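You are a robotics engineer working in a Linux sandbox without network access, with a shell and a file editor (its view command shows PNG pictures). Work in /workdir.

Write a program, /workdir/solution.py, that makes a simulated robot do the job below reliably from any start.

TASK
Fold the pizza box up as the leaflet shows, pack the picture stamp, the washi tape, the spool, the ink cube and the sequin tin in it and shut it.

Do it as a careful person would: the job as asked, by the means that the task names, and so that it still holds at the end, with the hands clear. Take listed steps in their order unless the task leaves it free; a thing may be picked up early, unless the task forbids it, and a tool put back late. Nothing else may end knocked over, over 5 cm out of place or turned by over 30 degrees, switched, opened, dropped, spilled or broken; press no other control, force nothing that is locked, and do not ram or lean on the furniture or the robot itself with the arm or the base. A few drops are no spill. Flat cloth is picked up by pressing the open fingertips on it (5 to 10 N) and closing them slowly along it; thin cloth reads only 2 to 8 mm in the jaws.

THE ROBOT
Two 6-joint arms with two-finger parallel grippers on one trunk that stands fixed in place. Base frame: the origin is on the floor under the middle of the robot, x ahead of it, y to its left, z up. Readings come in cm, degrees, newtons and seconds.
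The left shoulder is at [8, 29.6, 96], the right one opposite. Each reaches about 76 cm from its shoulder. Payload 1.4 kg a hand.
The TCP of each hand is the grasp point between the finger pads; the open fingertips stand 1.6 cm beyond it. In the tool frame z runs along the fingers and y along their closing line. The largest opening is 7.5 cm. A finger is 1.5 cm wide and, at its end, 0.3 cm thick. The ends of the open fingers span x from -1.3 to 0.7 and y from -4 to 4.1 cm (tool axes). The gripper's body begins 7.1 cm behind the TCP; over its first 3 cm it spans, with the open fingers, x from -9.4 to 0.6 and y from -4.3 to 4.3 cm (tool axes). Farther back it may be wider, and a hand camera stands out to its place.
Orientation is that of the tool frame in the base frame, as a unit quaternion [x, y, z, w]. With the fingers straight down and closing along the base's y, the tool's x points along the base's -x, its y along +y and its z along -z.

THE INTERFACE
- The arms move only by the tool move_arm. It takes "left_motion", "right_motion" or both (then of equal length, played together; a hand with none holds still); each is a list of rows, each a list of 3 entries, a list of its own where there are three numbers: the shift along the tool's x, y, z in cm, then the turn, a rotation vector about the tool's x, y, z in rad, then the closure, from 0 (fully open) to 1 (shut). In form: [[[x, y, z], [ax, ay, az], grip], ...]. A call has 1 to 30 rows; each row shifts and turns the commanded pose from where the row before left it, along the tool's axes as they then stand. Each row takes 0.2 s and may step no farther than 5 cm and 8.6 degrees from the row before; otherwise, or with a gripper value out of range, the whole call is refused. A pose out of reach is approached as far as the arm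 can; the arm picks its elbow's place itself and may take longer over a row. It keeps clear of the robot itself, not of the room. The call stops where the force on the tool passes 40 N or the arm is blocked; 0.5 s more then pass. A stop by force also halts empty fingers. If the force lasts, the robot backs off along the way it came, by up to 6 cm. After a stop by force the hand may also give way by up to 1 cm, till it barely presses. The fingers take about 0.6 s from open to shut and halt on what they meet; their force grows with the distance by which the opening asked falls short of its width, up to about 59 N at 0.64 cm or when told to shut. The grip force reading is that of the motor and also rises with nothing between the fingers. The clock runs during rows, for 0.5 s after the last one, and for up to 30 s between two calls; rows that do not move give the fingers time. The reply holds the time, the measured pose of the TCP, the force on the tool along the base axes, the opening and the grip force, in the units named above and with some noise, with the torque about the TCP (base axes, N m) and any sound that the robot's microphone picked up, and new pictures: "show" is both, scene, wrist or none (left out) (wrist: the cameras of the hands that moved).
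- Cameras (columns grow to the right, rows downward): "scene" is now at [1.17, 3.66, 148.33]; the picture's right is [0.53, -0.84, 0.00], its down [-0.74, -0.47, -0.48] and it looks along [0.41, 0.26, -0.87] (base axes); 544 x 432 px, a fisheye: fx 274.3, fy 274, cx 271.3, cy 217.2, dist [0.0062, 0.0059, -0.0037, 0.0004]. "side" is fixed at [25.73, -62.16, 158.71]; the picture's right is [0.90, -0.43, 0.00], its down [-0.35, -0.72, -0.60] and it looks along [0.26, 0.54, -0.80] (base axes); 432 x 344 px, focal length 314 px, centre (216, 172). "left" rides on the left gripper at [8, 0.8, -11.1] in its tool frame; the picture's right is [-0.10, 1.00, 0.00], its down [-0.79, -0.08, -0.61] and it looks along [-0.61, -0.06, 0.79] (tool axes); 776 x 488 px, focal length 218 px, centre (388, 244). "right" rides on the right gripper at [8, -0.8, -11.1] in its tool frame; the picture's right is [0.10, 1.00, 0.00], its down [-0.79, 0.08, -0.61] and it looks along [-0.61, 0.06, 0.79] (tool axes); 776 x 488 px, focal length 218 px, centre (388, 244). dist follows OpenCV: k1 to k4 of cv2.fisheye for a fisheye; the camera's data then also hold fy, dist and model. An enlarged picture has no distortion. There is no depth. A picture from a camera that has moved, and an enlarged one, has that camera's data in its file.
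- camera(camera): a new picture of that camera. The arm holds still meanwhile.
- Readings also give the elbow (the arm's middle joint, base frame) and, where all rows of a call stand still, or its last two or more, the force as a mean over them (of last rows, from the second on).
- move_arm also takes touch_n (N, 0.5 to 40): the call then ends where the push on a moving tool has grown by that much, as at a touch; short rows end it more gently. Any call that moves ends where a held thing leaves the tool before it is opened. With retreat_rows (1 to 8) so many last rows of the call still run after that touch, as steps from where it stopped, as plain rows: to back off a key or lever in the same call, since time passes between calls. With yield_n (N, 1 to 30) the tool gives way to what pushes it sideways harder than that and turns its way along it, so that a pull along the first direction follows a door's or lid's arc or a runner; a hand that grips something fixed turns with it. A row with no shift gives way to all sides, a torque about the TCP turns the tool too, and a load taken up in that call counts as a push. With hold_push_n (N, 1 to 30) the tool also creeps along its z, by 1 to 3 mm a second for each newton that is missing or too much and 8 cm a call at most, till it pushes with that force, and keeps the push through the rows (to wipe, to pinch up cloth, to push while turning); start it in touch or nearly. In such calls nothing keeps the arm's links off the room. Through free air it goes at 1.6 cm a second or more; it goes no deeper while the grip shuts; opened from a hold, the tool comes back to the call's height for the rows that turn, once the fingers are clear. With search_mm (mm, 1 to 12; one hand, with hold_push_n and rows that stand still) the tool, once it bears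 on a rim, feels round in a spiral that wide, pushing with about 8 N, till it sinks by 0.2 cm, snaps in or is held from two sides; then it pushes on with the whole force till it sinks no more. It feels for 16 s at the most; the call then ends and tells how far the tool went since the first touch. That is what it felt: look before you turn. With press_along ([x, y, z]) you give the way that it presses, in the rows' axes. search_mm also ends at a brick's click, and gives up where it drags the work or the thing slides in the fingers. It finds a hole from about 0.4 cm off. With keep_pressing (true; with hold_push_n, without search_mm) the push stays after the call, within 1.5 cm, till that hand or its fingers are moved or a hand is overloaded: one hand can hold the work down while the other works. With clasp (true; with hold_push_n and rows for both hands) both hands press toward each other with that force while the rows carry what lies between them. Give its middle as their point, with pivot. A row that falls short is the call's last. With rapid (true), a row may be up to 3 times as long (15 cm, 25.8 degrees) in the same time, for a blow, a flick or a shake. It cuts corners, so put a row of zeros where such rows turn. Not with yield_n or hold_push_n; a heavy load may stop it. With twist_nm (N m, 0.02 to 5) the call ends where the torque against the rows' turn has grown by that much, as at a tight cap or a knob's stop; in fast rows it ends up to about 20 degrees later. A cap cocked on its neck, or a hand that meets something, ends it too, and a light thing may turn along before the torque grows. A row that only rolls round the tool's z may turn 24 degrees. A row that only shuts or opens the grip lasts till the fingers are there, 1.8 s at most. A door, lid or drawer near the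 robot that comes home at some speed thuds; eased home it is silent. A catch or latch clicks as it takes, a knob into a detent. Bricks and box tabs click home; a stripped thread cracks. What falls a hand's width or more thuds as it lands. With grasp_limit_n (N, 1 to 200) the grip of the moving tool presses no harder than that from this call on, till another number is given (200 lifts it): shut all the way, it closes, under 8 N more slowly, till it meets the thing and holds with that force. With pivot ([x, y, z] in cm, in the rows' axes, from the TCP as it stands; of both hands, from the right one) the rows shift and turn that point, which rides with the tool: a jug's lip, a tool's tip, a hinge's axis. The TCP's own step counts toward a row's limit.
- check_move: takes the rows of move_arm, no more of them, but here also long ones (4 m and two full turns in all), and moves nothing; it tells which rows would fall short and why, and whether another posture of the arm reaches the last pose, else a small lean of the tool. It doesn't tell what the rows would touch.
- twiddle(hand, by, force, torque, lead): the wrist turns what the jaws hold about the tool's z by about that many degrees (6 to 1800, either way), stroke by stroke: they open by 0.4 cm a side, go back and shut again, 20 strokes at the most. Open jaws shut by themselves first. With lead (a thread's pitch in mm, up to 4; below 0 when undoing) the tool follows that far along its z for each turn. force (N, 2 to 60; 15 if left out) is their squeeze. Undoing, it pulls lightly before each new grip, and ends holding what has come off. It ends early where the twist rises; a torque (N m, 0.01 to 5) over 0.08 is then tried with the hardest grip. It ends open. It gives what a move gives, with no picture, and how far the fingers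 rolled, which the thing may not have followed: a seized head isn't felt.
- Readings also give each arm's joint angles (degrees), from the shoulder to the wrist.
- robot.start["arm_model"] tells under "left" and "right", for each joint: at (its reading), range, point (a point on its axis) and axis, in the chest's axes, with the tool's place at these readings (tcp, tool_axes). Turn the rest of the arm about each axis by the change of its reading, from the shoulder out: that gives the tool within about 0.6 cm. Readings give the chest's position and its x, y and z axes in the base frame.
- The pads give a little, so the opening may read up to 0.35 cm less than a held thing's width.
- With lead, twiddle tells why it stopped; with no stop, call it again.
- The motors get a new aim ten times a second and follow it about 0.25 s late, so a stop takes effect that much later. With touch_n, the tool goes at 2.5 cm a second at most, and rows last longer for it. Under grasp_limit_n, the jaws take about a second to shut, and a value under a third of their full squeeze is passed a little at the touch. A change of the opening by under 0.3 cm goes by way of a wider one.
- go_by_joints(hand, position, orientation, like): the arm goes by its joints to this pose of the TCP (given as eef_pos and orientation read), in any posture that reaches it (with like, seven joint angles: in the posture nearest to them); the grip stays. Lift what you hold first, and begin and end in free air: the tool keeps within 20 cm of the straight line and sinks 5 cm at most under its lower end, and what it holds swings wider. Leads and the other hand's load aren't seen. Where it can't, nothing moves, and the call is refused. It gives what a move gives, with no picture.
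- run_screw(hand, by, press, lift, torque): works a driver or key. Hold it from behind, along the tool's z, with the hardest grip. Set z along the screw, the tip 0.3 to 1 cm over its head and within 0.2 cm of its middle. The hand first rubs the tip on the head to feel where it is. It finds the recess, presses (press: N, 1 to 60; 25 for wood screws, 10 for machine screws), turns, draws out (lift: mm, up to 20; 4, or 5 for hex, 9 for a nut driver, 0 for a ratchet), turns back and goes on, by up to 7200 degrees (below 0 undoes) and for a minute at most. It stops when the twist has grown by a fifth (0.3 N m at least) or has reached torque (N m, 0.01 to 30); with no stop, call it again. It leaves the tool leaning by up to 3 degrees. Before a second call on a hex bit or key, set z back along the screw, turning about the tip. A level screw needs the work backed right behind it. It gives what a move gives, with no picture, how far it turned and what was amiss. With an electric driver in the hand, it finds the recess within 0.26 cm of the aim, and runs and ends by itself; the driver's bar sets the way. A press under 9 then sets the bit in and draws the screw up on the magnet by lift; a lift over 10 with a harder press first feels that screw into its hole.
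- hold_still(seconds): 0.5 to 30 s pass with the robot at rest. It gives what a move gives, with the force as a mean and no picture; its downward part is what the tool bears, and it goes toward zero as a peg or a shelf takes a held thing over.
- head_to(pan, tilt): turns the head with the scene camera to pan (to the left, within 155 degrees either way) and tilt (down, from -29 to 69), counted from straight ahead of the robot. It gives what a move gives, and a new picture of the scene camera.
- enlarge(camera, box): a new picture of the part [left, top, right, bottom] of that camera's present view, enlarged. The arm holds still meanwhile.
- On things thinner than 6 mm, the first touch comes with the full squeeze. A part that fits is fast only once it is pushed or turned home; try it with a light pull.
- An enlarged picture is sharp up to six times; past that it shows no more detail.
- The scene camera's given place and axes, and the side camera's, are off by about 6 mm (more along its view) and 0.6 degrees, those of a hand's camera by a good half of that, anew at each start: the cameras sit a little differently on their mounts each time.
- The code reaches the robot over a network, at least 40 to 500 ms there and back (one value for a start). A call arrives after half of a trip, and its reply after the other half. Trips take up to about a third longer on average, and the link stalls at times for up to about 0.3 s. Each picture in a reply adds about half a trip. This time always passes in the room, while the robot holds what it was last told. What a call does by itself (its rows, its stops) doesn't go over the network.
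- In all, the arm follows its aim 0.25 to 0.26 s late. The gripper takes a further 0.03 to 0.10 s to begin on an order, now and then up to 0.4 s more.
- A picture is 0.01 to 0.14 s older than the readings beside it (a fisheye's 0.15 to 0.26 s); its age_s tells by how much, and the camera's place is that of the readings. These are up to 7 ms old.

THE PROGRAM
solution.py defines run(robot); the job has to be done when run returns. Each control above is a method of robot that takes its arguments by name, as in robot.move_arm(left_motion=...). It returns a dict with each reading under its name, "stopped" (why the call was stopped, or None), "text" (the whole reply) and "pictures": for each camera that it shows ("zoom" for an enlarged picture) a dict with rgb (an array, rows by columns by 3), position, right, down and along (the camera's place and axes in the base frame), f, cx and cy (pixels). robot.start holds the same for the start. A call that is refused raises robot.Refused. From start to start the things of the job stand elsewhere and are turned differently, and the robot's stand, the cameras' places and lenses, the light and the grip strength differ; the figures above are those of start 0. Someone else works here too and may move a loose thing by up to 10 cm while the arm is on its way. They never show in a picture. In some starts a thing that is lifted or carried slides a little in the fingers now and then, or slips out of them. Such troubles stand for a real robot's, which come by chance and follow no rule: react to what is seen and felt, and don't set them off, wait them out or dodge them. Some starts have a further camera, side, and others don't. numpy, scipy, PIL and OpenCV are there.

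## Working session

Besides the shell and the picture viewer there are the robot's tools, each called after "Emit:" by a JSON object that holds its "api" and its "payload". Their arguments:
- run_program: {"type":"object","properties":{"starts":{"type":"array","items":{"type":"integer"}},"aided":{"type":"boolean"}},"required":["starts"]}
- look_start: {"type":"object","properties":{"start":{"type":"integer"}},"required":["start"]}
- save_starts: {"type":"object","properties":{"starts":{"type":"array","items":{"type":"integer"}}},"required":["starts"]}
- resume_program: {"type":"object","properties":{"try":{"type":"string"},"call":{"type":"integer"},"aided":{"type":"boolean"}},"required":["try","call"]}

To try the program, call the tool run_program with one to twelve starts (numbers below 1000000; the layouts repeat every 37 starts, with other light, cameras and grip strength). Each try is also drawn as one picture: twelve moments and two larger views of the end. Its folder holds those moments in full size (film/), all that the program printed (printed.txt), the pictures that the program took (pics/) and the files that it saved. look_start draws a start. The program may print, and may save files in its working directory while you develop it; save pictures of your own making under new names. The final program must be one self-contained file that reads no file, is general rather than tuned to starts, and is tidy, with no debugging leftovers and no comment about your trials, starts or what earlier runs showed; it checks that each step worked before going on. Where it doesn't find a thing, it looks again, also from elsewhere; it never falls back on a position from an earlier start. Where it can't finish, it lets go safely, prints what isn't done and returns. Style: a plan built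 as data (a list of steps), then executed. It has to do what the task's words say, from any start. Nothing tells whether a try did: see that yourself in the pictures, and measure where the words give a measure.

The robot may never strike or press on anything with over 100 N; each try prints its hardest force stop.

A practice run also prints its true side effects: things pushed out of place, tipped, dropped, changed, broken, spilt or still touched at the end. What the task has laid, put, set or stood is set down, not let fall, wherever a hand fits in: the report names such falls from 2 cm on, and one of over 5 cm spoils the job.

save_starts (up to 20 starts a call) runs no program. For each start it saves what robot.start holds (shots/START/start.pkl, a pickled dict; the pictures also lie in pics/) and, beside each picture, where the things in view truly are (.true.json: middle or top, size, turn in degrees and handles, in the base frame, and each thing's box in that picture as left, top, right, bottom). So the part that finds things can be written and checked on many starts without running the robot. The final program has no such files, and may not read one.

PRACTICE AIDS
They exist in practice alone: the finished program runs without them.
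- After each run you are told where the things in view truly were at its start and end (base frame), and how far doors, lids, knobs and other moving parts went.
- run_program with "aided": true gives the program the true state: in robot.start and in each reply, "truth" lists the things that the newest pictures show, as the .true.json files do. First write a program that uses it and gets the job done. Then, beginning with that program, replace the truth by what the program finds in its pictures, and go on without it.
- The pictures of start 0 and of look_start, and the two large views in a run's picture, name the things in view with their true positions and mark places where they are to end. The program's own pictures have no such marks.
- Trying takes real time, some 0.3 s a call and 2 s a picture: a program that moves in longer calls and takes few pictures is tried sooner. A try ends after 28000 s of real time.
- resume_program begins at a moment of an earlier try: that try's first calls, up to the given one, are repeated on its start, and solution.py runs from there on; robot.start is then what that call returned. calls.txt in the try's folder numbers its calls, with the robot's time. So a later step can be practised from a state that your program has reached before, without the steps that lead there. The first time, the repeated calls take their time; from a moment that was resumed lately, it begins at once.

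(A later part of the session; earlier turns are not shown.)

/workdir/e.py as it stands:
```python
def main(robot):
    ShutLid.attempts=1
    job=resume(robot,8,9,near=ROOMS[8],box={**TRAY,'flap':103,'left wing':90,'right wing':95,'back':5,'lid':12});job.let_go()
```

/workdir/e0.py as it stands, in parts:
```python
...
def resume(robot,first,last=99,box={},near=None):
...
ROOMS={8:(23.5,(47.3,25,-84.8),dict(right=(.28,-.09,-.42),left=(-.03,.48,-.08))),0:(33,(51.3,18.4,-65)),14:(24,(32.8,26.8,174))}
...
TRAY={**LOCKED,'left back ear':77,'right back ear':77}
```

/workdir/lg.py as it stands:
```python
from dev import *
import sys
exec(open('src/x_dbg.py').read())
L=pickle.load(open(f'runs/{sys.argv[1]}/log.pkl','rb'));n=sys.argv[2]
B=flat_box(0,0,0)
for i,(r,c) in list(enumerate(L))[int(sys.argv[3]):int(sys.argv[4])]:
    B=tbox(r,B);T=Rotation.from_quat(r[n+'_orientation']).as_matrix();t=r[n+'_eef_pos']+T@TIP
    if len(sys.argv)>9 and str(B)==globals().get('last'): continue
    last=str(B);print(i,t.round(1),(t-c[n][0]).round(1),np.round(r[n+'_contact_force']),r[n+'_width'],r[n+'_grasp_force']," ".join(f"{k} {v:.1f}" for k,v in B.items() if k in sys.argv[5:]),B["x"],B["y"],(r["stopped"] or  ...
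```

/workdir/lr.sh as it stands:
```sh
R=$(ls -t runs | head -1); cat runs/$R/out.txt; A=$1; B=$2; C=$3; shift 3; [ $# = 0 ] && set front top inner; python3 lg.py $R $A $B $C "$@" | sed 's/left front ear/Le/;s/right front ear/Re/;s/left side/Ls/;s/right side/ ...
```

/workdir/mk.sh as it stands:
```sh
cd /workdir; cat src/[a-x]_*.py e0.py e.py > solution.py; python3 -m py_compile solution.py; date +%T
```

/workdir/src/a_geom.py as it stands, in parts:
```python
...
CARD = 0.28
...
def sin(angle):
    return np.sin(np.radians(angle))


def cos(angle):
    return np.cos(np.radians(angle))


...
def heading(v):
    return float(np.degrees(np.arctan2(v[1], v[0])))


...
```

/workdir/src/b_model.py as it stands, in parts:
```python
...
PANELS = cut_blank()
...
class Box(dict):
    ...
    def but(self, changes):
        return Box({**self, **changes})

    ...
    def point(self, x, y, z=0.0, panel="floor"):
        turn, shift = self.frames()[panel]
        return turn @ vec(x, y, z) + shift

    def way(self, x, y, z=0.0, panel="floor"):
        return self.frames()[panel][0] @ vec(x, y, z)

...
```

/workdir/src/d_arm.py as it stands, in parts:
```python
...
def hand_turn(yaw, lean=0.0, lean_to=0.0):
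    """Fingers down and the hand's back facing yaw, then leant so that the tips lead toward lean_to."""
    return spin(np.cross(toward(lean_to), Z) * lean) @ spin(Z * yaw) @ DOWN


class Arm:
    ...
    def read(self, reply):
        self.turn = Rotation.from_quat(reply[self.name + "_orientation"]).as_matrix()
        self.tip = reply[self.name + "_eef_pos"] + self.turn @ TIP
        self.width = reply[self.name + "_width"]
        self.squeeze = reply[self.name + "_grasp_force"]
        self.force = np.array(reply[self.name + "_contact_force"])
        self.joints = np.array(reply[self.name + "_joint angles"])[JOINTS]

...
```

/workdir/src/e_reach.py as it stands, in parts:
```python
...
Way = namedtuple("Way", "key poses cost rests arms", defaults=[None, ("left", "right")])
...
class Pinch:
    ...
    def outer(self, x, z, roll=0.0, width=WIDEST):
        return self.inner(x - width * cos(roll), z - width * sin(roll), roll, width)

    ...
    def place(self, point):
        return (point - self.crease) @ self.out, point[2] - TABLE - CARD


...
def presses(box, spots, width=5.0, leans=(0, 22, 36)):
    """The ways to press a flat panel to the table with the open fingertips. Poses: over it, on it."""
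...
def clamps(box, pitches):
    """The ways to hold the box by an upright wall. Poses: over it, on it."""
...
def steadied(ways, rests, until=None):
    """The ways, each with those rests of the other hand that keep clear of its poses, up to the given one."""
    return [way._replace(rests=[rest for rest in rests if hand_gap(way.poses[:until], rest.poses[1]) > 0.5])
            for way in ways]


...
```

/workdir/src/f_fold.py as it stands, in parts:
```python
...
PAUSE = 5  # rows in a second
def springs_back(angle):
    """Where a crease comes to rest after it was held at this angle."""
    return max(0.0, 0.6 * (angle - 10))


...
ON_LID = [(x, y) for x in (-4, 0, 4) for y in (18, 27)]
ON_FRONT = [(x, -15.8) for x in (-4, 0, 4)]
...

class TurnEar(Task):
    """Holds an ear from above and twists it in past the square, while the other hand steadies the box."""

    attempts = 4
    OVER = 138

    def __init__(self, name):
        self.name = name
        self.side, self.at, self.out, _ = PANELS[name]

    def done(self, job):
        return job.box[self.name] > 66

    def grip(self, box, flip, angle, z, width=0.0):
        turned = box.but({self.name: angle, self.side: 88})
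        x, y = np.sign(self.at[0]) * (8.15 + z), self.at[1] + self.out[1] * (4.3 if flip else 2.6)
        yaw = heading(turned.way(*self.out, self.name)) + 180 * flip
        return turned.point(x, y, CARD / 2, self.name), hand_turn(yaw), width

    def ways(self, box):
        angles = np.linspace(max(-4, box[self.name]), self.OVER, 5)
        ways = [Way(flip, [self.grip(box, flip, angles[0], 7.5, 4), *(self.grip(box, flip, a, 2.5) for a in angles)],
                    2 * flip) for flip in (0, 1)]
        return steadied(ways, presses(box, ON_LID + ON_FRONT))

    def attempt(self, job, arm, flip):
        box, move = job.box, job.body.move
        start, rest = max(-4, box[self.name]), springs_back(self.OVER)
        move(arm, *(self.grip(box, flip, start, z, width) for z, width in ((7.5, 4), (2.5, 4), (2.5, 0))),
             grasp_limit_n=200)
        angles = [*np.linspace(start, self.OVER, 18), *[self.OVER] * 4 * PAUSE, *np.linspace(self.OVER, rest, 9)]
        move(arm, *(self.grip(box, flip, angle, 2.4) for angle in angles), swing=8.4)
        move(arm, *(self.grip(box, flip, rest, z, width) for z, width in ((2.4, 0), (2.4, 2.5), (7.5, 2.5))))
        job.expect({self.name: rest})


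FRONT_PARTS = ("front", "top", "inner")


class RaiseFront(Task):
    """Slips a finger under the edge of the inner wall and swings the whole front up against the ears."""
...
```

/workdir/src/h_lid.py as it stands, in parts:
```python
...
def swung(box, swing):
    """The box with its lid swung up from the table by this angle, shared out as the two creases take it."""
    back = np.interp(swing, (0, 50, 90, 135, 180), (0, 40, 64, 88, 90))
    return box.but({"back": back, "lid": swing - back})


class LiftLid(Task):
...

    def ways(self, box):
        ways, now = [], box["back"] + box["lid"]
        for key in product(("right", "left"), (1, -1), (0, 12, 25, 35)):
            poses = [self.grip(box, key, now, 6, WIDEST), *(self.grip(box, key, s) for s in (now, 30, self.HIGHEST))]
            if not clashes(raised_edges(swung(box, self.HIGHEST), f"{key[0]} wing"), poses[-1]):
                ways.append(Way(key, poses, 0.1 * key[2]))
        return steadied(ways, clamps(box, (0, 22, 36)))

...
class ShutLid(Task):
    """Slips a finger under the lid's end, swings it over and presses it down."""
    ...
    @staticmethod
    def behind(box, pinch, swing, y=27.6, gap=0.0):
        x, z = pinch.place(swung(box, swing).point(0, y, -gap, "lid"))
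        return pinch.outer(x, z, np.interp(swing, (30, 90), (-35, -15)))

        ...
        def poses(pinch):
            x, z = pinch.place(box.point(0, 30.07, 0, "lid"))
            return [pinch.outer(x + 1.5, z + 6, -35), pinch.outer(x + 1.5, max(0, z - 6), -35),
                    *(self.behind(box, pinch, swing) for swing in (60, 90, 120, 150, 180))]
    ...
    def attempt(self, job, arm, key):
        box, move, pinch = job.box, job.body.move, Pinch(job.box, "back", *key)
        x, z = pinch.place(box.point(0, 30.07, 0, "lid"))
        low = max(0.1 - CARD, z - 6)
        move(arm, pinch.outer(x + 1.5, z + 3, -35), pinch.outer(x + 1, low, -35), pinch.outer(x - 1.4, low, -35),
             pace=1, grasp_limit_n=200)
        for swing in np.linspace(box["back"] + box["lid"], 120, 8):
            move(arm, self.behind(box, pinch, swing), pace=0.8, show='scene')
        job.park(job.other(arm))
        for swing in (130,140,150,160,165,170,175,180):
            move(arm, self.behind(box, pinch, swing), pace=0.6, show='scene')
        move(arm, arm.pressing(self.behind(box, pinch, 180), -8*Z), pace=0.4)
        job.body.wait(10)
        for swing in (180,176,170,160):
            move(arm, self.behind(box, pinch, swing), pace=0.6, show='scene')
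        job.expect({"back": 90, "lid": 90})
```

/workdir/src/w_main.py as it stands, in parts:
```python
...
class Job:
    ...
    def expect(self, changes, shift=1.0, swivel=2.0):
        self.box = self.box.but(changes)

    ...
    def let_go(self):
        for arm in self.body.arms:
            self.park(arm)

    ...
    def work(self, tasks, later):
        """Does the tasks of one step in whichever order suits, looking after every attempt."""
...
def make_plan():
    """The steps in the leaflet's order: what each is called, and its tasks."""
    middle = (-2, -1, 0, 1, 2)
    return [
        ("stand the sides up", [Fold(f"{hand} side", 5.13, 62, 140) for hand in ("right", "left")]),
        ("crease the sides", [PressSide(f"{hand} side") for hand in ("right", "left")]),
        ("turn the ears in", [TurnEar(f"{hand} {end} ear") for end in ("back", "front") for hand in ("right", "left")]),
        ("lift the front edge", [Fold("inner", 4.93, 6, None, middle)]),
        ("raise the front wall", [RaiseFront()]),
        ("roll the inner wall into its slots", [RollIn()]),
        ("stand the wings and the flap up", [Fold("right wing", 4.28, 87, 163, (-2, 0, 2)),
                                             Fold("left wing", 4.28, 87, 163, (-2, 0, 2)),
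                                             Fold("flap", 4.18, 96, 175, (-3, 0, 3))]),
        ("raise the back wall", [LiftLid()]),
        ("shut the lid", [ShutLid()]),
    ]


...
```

Emit:
{"api": "resume_program", "payload": {"try": "072_start8", "call": 413, "aided": true}}

```text
start 8: the program ran to its end; ended at 962 s after 36 calls; force stops 0; side effects: none; picture: runs/073_start8/film.png
truly, at the start (base frame, cm): pizza box middle [39.3, -10.4, 74.1], turned 179.0 degrees; picture stamp middle [46.9, 28.5, 75.9], turned -79.0 degrees; pizza box inside top [39.3, -10.6, 74.3], turned 179.0 degrees; washi tape middle [56.1, 29.5, 75.7], turned -85.0 degrees; spool middle [52.2, 21.7, 76.3], turned -85.0 degrees; ink cube middle [42.6, 20.6, 75.8], turned -94.0 degrees; sequin tin middle [37.8, 27.6, 75.9], turned -85.0 degrees; pizza box right side middle [28.6, -10.2, 74.1], turned to -0.0 degrees (shut 90.0, open 0.0); pizza box right front ear middle [28.9, 1.1, 74.1], turned to -0.0 degrees (shut 90.0, open 0.0); pizza box front wall middle [39.6, 0.8, 74.1], turned to -0.0 degrees (shut 90.0, open 0.0); pizza box wall top middle [39.6, 3.7, 74.1], turned to -0.0 degrees (shut 90.0, open 0.0); pizza box right back ear middle [28.4, -21.4, 74.1], turned to 0.0 degrees (shut 90.0, open 0.0); pizza box inner wall middle [39.7, 6.6, 74.1], turned to -0.0 degrees (shut 90.0, open 0.0); pizza box back wall middle [39.1, -21.6, 74.1], turned to -0.0 degrees (shut 90.0, open 0.0); pizza box left side middle [50.0, -10.6, 74.1], turned to -0.0 degrees (shut 90.0, open 0.0); pizza box left front ear middle [50.3, 0.6, 74.1], turned to -0.0 degrees (shut 90.0, open 0.0)
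truly, at the end (base frame, cm): pizza box middle [41.3, -5.2, 74.1], turned 152.0 degrees; picture stamp middle [46.9, 28.5, 75.9], turned -79.0 degrees; pizza box inside top [41.2, -5.4, 74.3], turned 152.0 degrees; washi tape middle [56.1, 29.5, 75.7], turned -85.0 degrees; spool middle [52.2, 21.7, 76.3], turned -85.0 degrees; ink cube middle [42.6, 20.6, 75.8], turned -94.0 degrees; sequin tin middle [37.8, 27.6, 75.9], turned -85.0 degrees; pizza box wall top middle [45.2, 2.1, 79.3], turned to 89.2 degrees (shut 90.0, open 0.0); pizza box inner wall middle [45.1, 1.8, 76.7], turned to 90.0 degrees (shut 90.0, open 0.0); pizza box front wall middle [45.4, 2.4, 76.7], turned to 89.4 degrees (shut 90.0, open 0.0); pizza box right front ear middle [40.6, 4.6, 76.7], turned to 89.6 degrees (shut 90.0, open 0.0); pizza box left side middle [48.5, -9.1, 76.7], turned to 89.1 degrees (shut 90.0, open 0.0); pizza box right side middle [34.1, -1.3, 76.7], turned to 89.1 degrees (shut 90.0, open 0.0); pizza box left back ear middle [41.8, -15.6, 76.7], turned to 78.9 degrees (shut 90.0, open 0.0); pizza box right back ear middle [32.3, -10.5, 76.7], turned to 78.7 degrees (shut 90.0, open 0.0); pizza box back wall middle [35.9, -15.1, 74.3], turned to 4.0 degrees (shut 90.0, open 0.0)
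truly, parts that move: pizza box right side turns from 90 (shut) to 0 (open) degrees: -0 at the start, -0 to 89.7 on the way, 89.1 at the end; pizza box right front ear turns from 90 (shut) to 0 (open) degrees: -0 at the start, -0 to 89.6 on the way, 89.6 at the end; pizza box front wall turns from 90 (shut) to 0 (open) degrees: -0 at the start, -0 to 89.4 on the way, 89.4 at the end; pizza box wall top turns from 90 (shut) to 0 (open) degrees: -0 at the start, -0 to 89.3 on the way, 89.2 at the end; pizza box right back ear turns from 90 (shut) to 0 (open) degrees: 0 at the start, 0 to 82.7 on the way, 78.7 at the end; pizza box inner wall turns from 90 (shut) to 0 (open) degrees: -0 at the start, -0 to 90 on the way, 90 at the end; pizza box back wall turns from 90 (shut) to 0 (open) degrees: -0 at the start, -0 to 4 on the way, 4 at the end; pizza box left side turns from 90 (shut) to 0 (open) degrees: -0 at the start, -0 to 89.1 on the way, 89.1 at the end
```

```bash
cd /workdir && sh lr.sh right 3 60 back lid flap "left wing" "right wing" | sed 's/left wing/Lw/;s/right wing/Rw/;s/\[[^]]*\] \[[^]]*\] //'
```

```text
 L0 c4/1 t896 l m0.6 x 41.6 y -5.5 yaw 151 front 89 top 89 inner 90 back 5 lid 9 flap 103 Rside 89 Rfear 90 Rbear 79 Rwing 95 Lside 90 Lfear 90 Lbear 77 Lwing 90
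 L2 c36/29 t961 r m0.7 lid 90 Lbear 79
TROUBLE the lid did not come right in 1 attempts
3 [ -2. -11. 12.] 7.47 0.0 back 0.0 lid 9.1 flap 103.2 Rw 94.5 Lw 89.6 41.2 -5.2 
4 [ 0. -1. -2.] 7.48 0.3 back 0.0 lid 13.2 flap 103.2 Rw 94.5 Lw 89.6 41.3 -5.2 
5 [ 0. -1. -2.] 7.48 0.0 back 0.0 lid 20.5 flap 103.2 Rw 94.5 Lw 89.6 41.3 -5.2 
6 [-0. -1. -3.] 7.49 0.3 back 0.0 lid 32.5 flap 103.2 Rw 94.5 Lw 89.6 41.3 -5.3 
7 [-5. -1. -2.] 7.49 0.1 back 0.0 lid 47.0 flap 103.2 Rw 94.5 Lw 89.6 41.3 -5.3 
8 [-4. -2. -2.] 7.49 0.8 back 0.0 lid 62.4 flap 103.2 Rw 94.5 Lw 89.6 41.3 -5.3 
9 [-6. -2. -2.] 7.48 0.1 back 3.9 lid 62.4 flap 103.2 Rw 94.5 Lw 89.6 41.3 -5.2 
11 [-4. -2. -2.] 7.48 0.1 back 3.9 lid 62.4 flap 103.2 Rw 94.5 Lw 89.6 41.3 -5.2 
12 [-1. -1. 1.] 7.48 0.2 back 4.0 lid 62.4 flap 103.2 Rw 94.5 Lw 89.6 41.3 -5.2 
```

```bash
cd /workdir && python3 - <<'E'
s=open('src/f_fold.py').read()
a=s.index("class TurnEar");b=s.index("FRONT_PARTS =")
s=s[:a]+'''class TurnEar(Task):
    """Holds an ear from above and twists it in past the square, while the other hand steadies the box.

    An ear that is in already is held near its end, so that the finger leaves room to twist it farther.
    """

    attempts = 5

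    def __init__(self, name, least):
        self.name, self.least = name, least
        self.side, self.at, self.out, _ = PANELS[name]

    def done(self, job):
        return job.box[self.name] > self.least

    def sweep(self, box):
        return (box[self.name], 163) if box[self.name] > 66 else (max(-4, box[self.name]), 138)

    def grip(self, box, flip, angle, rise=0.0, width=0.0):
        turned = box.but({self.name: angle, self.side: 88})
        radius, z = (4.7, 3.0) if box[self.name] > 66 else (4.3 if flip else 2.6, 2.4)
        x, y = np.sign(self.at[0]) * (8.15 + z + rise), self.at[1] + self.out[1] * radius
        yaw = heading(turned.way(*self.out, self.name)) + 180 * flip
        return turned.point(x, y, CARD / 2, self.name), hand_turn(yaw), width

    def ways(self, box):
        angles = np.linspace(*self.sweep(box), 5)
        ways = [Way(flip, [self.grip(box, flip, angles[0], 5, 4), *(self.grip(box, flip, a) for a in angles)], 2 * flip)
                for flip in (0, 1)]
        return steadied(ways, presses(box, ON_LID + ON_FRONT) if box["front"] < 5 else clamps(box, (0, 22, 36)))

    def attempt(self, job, arm, flip):
        box, move = job.box, job.body.move
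        start, over = self.sweep(box)
        rest = springs_back(over)
        move(arm, *(self.grip(box, flip, start, *how) for how in ((5, 4), (0, 4), (0, 0))), grasp_limit_n=200)
        angles = [*np.arange(start, over, 8), *[over] * 4 * PAUSE, *np.linspace(over, rest, 9)]
        move(arm, *(self.grip(box, flip, angle) for angle in angles), swing=8.4)
        move(arm, *(self.grip(box, flip, rest, *how) for how in ((0, 0), (0, 2.5), (5, 2.5))))
        job.expect({self.name: rest})


'''+s[b:]
open('src/f_fold.py','w').write(s)
s=open('src/w_main.py').read()
s=s.replace('''[TurnEar(f"{hand} {end} ear") for end in ("back", "front") for hand in ("right", "left")]''','''[TurnEar(f"{hand} {end} ear", least)
                              for end, least in (("back", 85), ("front", 66)) for hand in ("right", "left")]''')
open('src/w_main.py','w').write(s)
s=open('src/h_lid.py').read()
a=s.index("    def behind");b=s.index("    def ways(self, box):\n        def poses(pinch):\n            x, z = pinch.place(box.point(0, 30.07")
s=s[:a]+'''    def behind(box, pinch, swing):
        x, z = pinch.place(swung(box, swing).point(0, 30.07, 0, "lid"))
        roll = np.interp(swing, (40, 100), (-35, -15))
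        slope = max(swing, 85 + roll)
        return pinch.outer(x - 3.5 * cos(slope), z - 3.5 * sin(slope), roll)

'''+s[b:]
s=s.replace("low = max(0.1 - CARD, z - 6)","low = max(0.2, z - 6)").replace("pinch.outer(x - 1.4, low, -35)","pinch.outer(x - 2, low, -35)")
s=s.replace('np.linspace(box["back"] + box["lid"], 120, 8)','np.linspace(box["back"] + box["lid"] + 5, 120, 8)')
open('src/h_lid.py','w').write(s)
E
cat > e.py <<'E'
def main(robot):
    ShutLid.attempts=1
    job=resume(robot,7,7,near=ROOMS[8],box={**TRAY,'flap':103,'left wing':90,'right wing':95})
    p=make_plan()
    job.work(p[2][1][:2],[]);job.work(p[7][1],[]);job.box['back']=min(job.box['back'],12);job.work(p[8][1],[]);job.let_go()
E
sh mk.sh; python3 sim.py 8 14; ls shots/8/pics
```

```text
18:31:13
8 cpu 14 clock 773 bad 0 ||lclc|||lc||||
14 cpu 12 clock 727 bad 3 ||lc|||||||
000_left.json
000_left.png
000_left.true.json
000_right.json
000_right.png
000_right.true.json
000_scene.json
000_scene.png
000_scene.true.json
000_side.json
000_side.png
000_side.true.json
```

Emit:
{"api": "resume_program", "payload": {"try": "069_start8", "call": 396, "aided": true}}

```text
start 8: the program ran to its end; ended at 854 s after 1 calls; force stops 0; side effects: none; picture: runs/074_start8/film.png
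truly, at the start (base frame, cm): pizza box middle [39.3, -10.4, 74.1], turned 179.0 degrees; picture stamp middle [46.9, 28.5, 75.9], turned -79.0 degrees; pizza box inside top [39.3, -10.6, 74.3], turned 179.0 degrees; washi tape middle [56.1, 29.5, 75.7], turned -85.0 degrees; spool middle [52.2, 21.7, 76.3], turned -85.0 degrees; ink cube middle [42.6, 20.6, 75.8], turned -94.0 degrees; sequin tin middle [37.8, 27.6, 75.9], turned -85.0 degrees; pizza box right side middle [28.6, -10.2, 74.1], turned to -0.0 degrees (shut 90.0, open 0.0); pizza box right front ear middle [28.9, 1.1, 74.1], turned to -0.0 degrees (shut 90.0, open 0.0); pizza box front wall middle [39.6, 0.8, 74.1], turned to -0.0 degrees (shut 90.0, open 0.0); pizza box wall top middle [39.6, 3.7, 74.1], turned to -0.0 degrees (shut 90.0, open 0.0); pizza box right back ear middle [28.4, -21.4, 74.1], turned to 0.0 degrees (shut 90.0, open 0.0); pizza box inner wall middle [39.7, 6.6, 74.1], turned to -0.0 degrees (shut 90.0, open 0.0); pizza box back wall middle [39.1, -21.6, 74.1], turned to -0.0 degrees (shut 90.0, open 0.0); pizza box left side middle [50.0, -10.6, 74.1], turned to -0.0 degrees (shut 90.0, open 0.0); pizza box left front ear middle [50.3, 0.6, 74.1], turned to -0.0 degrees (shut 90.0, open 0.0)
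truly, at the end (base frame, cm): pizza box middle [43.0, -6.4, 74.2], turned 150.0 degrees; picture stamp middle [46.9, 28.5, 75.9], turned -79.0 degrees; pizza box inside top [42.9, -6.6, 74.3], turned 150.0 degrees; washi tape middle [56.1, 29.5, 75.7], turned -85.0 degrees; spool middle [52.2, 21.7, 76.3], turned -85.0 degrees; ink cube middle [42.6, 20.6, 75.8], turned -94.0 degrees; sequin tin middle [37.8, 27.6, 75.9], turned -85.0 degrees; pizza box lid flap middle [28.2, -32.0, 76.2], turned to 103.4 degrees (shut 90.0, open 0.0); pizza box left lid wing middle [38.5, -29.6, 76.1], turned to 89.5 degrees (shut 90.0, open 0.0); pizza box lid middle [32.0, -25.4, 74.1], turned to 0.0 degrees (shut 90.0, open 0.0); pizza box right lid wing middle [25.3, -21.9, 76.1], turned to 94.6 degrees (shut 90.0, open 0.0); goods board middle [47.2, 25.1, 74.4], turned -85.0 degrees; pizza box left back ear middle [43.2, -16.9, 76.7], turned to 77.0 degrees (shut 90.0, open 0.0); pizza box back wall middle [37.4, -16.1, 74.2], turned to -0.0 degrees (shut 90.0, open 0.0); pizza box right back ear middle [33.9, -11.5, 76.7], turned to 77.2 degrees (shut 90.0, open 0.0); blue napkin middle [64.4, -55.7, 76.4], its own corners [[69.9, -50.1, 77.9], [63.5, -51.1, 75.3], [59.2, -66.0, 77.3], [72.2, -58.5, 75.4]], 25% lying open
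truly, parts that move: pizza box right side turns from 90 (shut) to 0 (open) degrees: -0 at the start, -0 to -0 on the way, -0 at the end; pizza box right front ear turns from 90 (shut) to 0 (open) degrees: -0 at the start, -0 to -0 on the way, -0 at the end; pizza box front wall turns from 90 (shut) to 0 (open) degrees: -0 at the start, -0 to -0 on the way, -0 at the end; pizza box wall top turns from 90 (shut) to 0 (open) degrees: -0 at the start, -0 to -0 on the way, -0 at the end; pizza box right back ear turns from 90 (shut) to 0 (open) degrees: 0 at the start, 0 to 77.2 on the way, 77.2 at the end; pizza box inner wall turns from 90 (shut) to 0 (open) degrees: -0 at the start, -0 to -0 on the way, -0 at the end; pizza box back wall turns from 90 (shut) to 0 (open) degrees: -0 at the start, -0 to -0 on the way, -0 at the end; pizza box left side turns from 90 (shut) to 0 (open) degrees: -0 at the start, -0 to -0 on the way, -0 at the end
```

```bash
cd /workdir && sh lr.sh right 20 90 back lid flap "left wing" "right wing" | sed 's/left wing/Lw/;s/right wing/Rw/;s/\[[^]]*\] \[[^]]*\] //'
```

```text
TROUBLE the right back ear cannot be reached
```

```bash
cd /workdir && sed -i 's/presses(box, ON_LID + ON_FRONT) if box\["front"\] < 5 else clamps(box, (0, 22, 36)))/presses(box, ON_LID + ON_FRONT * (box["front"] < 5)))/' src/f_fold.py && sed -i 's/ON_FRONT \* (box\["front"\] < 5)/ON_FRONT * int(box["front"] < 5)/' src/f_fold.py && sh mk.sh
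```

```text
18:36:35
```

Emit:
{"api": "resume_program", "payload": {"try": "069_start8", "call": 396, "aided": true}}

```text
start 8: the program ran to its end; ended at 1045 s after 101 calls; force stops 4, the hardest at 48 N; side effects: swap board was pushed out of place; swap box lid is still touched; swap box flap is still touched; picture: runs/075_start8/film.png
truly, at the start (base frame, cm): pizza box middle [39.3, -10.4, 74.1], turned 179.0 degrees; picture stamp middle [46.9, 28.5, 75.9], turned -79.0 degrees; pizza box inside top [39.3, -10.6, 74.3], turned 179.0 degrees; washi tape middle [56.1, 29.5, 75.7], turned -85.0 degrees; spool middle [52.2, 21.7, 76.3], turned -85.0 degrees; ink cube middle [42.6, 20.6, 75.8], turned -94.0 degrees; sequin tin middle [37.8, 27.6, 75.9], turned -85.0 degrees; pizza box right side middle [28.6, -10.2, 74.1], turned to -0.0 degrees (shut 90.0, open 0.0); pizza box right front ear middle [28.9, 1.1, 74.1], turned to -0.0 degrees (shut 90.0, open 0.0); pizza box front wall middle [39.6, 0.8, 74.1], turned to -0.0 degrees (shut 90.0, open 0.0); pizza box wall top middle [39.6, 3.7, 74.1], turned to -0.0 degrees (shut 90.0, open 0.0); pizza box right back ear middle [28.4, -21.4, 74.1], turned to 0.0 degrees (shut 90.0, open 0.0); pizza box inner wall middle [39.7, 6.6, 74.1], turned to -0.0 degrees (shut 90.0, open 0.0); pizza box back wall middle [39.1, -21.6, 74.1], turned to -0.0 degrees (shut 90.0, open 0.0); pizza box left side middle [50.0, -10.6, 74.1], turned to -0.0 degrees (shut 90.0, open 0.0); pizza box left front ear middle [50.3, 0.6, 74.1], turned to -0.0 degrees (shut 90.0, open 0.0)
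truly, at the end (base frame, cm): pizza box middle [36.1, 21.0, 74.1], turned 164.0 degrees; picture stamp middle [50.6, 37.3, 75.9], turned -100.0 degrees; pizza box inside top [36.0, 20.8, 74.3], turned 164.0 degrees; washi tape middle [59.5, 35.0, 75.7], turned -106.0 degrees; spool middle [53.1, 29.2, 76.3], turned -106.0 degrees; ink cube middle [43.9, 31.5, 75.8], turned -114.0 degrees; sequin tin middle [41.7, 39.7, 75.9], turned -105.0 degrees; pizza box lid middle [33.9, 13.1, 87.3], turned to 13.9 degrees (shut 90.0, open 0.0); pizza box lid flap middle [34.5, 15.4, 93.7], turned to 135.3 degrees (shut 90.0, open 0.0); pizza box left lid wing middle [41.8, 13.0, 87.4], turned to 89.7 degrees (shut 90.0, open 0.0); pizza box right lid wing middle [27.1, 17.1, 87.4], turned to 94.5 degrees (shut 90.0, open 0.0); pizza box back wall middle [33.7, 12.4, 76.7], turned to 83.6 degrees (shut 90.0, open 0.0); pizza box left back ear middle [39.0, 11.8, 76.7], turned to 94.4 degrees (shut 90.0, open 0.0); pizza box right back ear middle [28.7, 14.6, 76.7], turned to 94.1 degrees (shut 90.0, open 0.0); pizza box left side middle [43.9, 18.8, 76.7], turned to 89.2 degrees (shut 90.0, open 0.0); pizza box right side middle [28.2, 23.2, 76.7], turned to 89.5 degrees (shut 90.0, open 0.0)
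truly, parts that move: pizza box right side turns from 90 (shut) to 0 (open) degrees: -0 at the start, -0 to 90.2 on the way, 89.5 at the end; pizza box right front ear turns from 90 (shut) to 0 (open) degrees: -0 at the start, -0 to 90 on the way, 89.6 at the end; pizza box front wall turns from 90 (shut) to 0 (open) degrees: -0 at the start, -0 to 90.5 on the way, 89.4 at the end; pizza box wall top turns from 90 (shut) to 0 (open) degrees: -0 at the start, -0 to 89.7 on the way, 86.4 at the end; pizza box right back ear turns from 90 (shut) to 0 (open) degrees: 0 at the start, 0 to 162.2 on the way, 94.1 at the end; pizza box inner wall turns from 90 (shut) to 0 (open) degrees: -0 at the start, -0 to 93.1 on the way, 92.8 at the end; pizza box back wall turns from 90 (shut) to 0 (open) degrees: -0 at the start, -0.2 to 90.7 on the way, 83.6 at the end; pizza box left side turns from 90 (shut) to 0 (open) degrees: -0 at the start, -0 to 89.8 on the way, 89.2 at the end
```

```bash
cd /workdir && sh lr.sh right 20 190 back lid flap "left wing" "right wing" | sed 's/left wing/Lw/;s/right wing/Rw/;s/\[[^]]*\] \[[^]]*\] //' | tail -32
```

```text
38 [0. 1. 3.] 0.28 10.1 back -0.0 lid 4.8 flap 103.2 Rw 94.6 Lw 90.2 33.6 6.1 
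39 [ 1. 0. -3.] 2.45 0.0 back -0.0 lid -1.2 flap 103.2 Rw 94.6 Lw 89.7 33.6 6.2 
41 [-0. -0. 0.] 7.49 0.1 back -0.0 lid -1.3 flap 103.2 Rw 94.6 Lw 89.7 33.6 6.2 
43 [-0. -0. 0.] 7.49 0.2 back -0.0 lid -1.4 flap 103.2 Rw 94.6 Lw 89.7 33.6 6.4 
44 [ 2. -0. 0.] 7.49 0.1 back -0.0 lid -1.4 flap 103.2 Rw 94.5 Lw 89.7 33.7 6.4 
45 [ 2. -1. -3.] 7.49 0.0 back -0.0 lid -1.4 flap 103.2 Rw 94.5 Lw 89.7 33.7 6.4 
46 [ 0. -2. -3.] 7.49 0.0 back -0.0 lid -0.7 flap 103.2 Rw 94.5 Lw 89.7 33.7 6.4 
47 [-2. -1. -2.] 7.49 0.0 back -0.0 lid 4.0 flap 103.2 Rw 94.5 Lw 89.7 33.7 6.4 
48 [-3. -2. -1.] 7.49 0.1 back -0.0 lid 8.7 flap 103.2 Rw 94.5 Lw 89.7 33.7 6.4 
49 [-4. -2. -2.] 7.49 0.0 back -0.0 lid 10.1 flap 103.2 Rw 94.5 Lw 89.7 33.7 6.4 
50 [-6. -4. -2.] 7.49 0.1 back -0.0 lid 10.3 flap 103.2 Rw 94.5 Lw 89.7 33.7 6.4 
51 [-5. -5. -2.] 7.49 0.0 back -0.0 lid 10.2 flap 103.2 Rw 94.5 Lw 89.7 33.7 6.4 
52 [-4. -4. -2.] 7.49 0.0 back -0.0 lid 9.8 flap 103.2 Rw 94.5 Lw 89.7 33.7 6.4 
53 [-4. -5. -1.] 7.49 0.0 back -0.0 lid 24.1 flap 103.2 Rw 94.5 Lw 89.7 33.7 6.5 
54 [-4. -4. -1.] 7.49 0.0 back -0.0 lid 19.3 flap 103.2 Rw 94.5 Lw 89.7 33.9 7.5 
55 [-3. -4. -1.] 7.49 0.1 back 90.5 lid 19.2 flap 103.2 Rw 94.5 Lw 89.7 33.9 7.5 
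56 [-5. -5. -1.] 7.49 0.1 back 90.5 lid 22.2 flap 103.2 Rw 94.5 Lw 89.7 34.1 9.6 
57 [-3. -3. 3.] 7.49 0.0 back 90.5 lid 21.3 flap 107.6 Rw 94.5 Lw 89.7 34.3 12.4 
58 [ -8. -10. 0.] 7.49 0.1 back 90.5 lid 22.4 flap 124.5 Rw 94.5 Lw 89.7 34.7 14.1 
59 [-3. -5. 4.] 7.49 0.1 back 90.6 lid 27.1 flap 139.6 Rw 94.5 Lw 89.7 34.9 15.5 
60 [-4. -7. 15.] 7.49 0.6 back 90.6 lid 27.8 flap 140.0 Rw 94.5 Lw 90.0 34.9 15.5 
61 [-0. -6. 30.] 7.5 0.6 back 90.6 lid 27.9 flap 141.6 Rw 94.5 Lw 90.3 34.9 15.6 
62 [ 1. -6. 38.] 7.5 0.3 back 90.7 lid 28.0 flap 144.5 Rw 94.5 Lw 90.9 34.9 15.6 
63 [-3. -6. 14.] 7.49 0.5 back 90.6 lid 27.8 flap 143.5 Rw 94.5 Lw 91.0 34.8 15.6 !
64 [-2. -4. 14.] 7.49 0.1 back 90.6 lid 27.9 flap 145.7 Rw 94.5 Lw 91.2 34.8 15.6 !
65 [-0. -2. 14.] 7.5 0.6 back 90.6 lid 27.9 flap 145.9 Rw 94.5 Lw 91.2 34.8 15.6 
66 [ 0. -1. 16.] 7.49 0.1 back 90.6 lid 28.1 flap 145.9 Rw 94.5 Lw 91.1 34.8 15.6 !
67 [ 2. -1. 14.] 7.5 0.2 back 90.6 lid 28.4 flap 145.7 Rw 94.5 Lw 90.1 34.7 15.6 !
68 [ 2. -3. 33.] 7.5 0.3 back 90.7 lid 28.5 flap 145.8 Rw 94.5 Lw 90.0 34.7 15.6 
69 [-3. -5. 12.] 7.5 0.5 back 90.6 lid 28.2 flap 145.8 Rw 94.5 Lw 90.0 34.7 15.7 
70 [2. 0. 4.] 7.49 0.2 back 88.9 lid 11.0 flap 144.7 Rw 94.5 Lw 89.9 36.1 20.0 
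71 [6. 5. 0.] 7.49 0.0 back 83.6 lid 13.9 flap 135.2 Rw 94.5 Lw 89.7 36.1 21.0 
```

```bash
cd /workdir && ls && wc -l src/*.py e0.py e.py sim.py
```

```text
__pycache__
data.pkl
dev.py
dv.py
e.py
e0.py
e1.py
e1_027.py
e_019.py
e_024.py
e_roll.py
e_straddle.py
f_fold_036.py
kin.py
lg.py
lib0.py
log.pkl
lr.sh
mk.sh
mont.py
pics
runs
shots
sim.py
solution.py
src
start0
t1.py
t2.py
tt.py
v.py
vis.py
   80 src/a_geom.py
  117 src/b_model.py
   97 src/c_fit.py
  216 src/d_arm.py
  227 src/e_reach.py
  339 src/f_fold.py
   85 src/h_lid.py
  175 src/w_main.py
   29 src/x_dbg.py
   76 e0.py
    5 e.py
   43 sim.py
 1489 total
```

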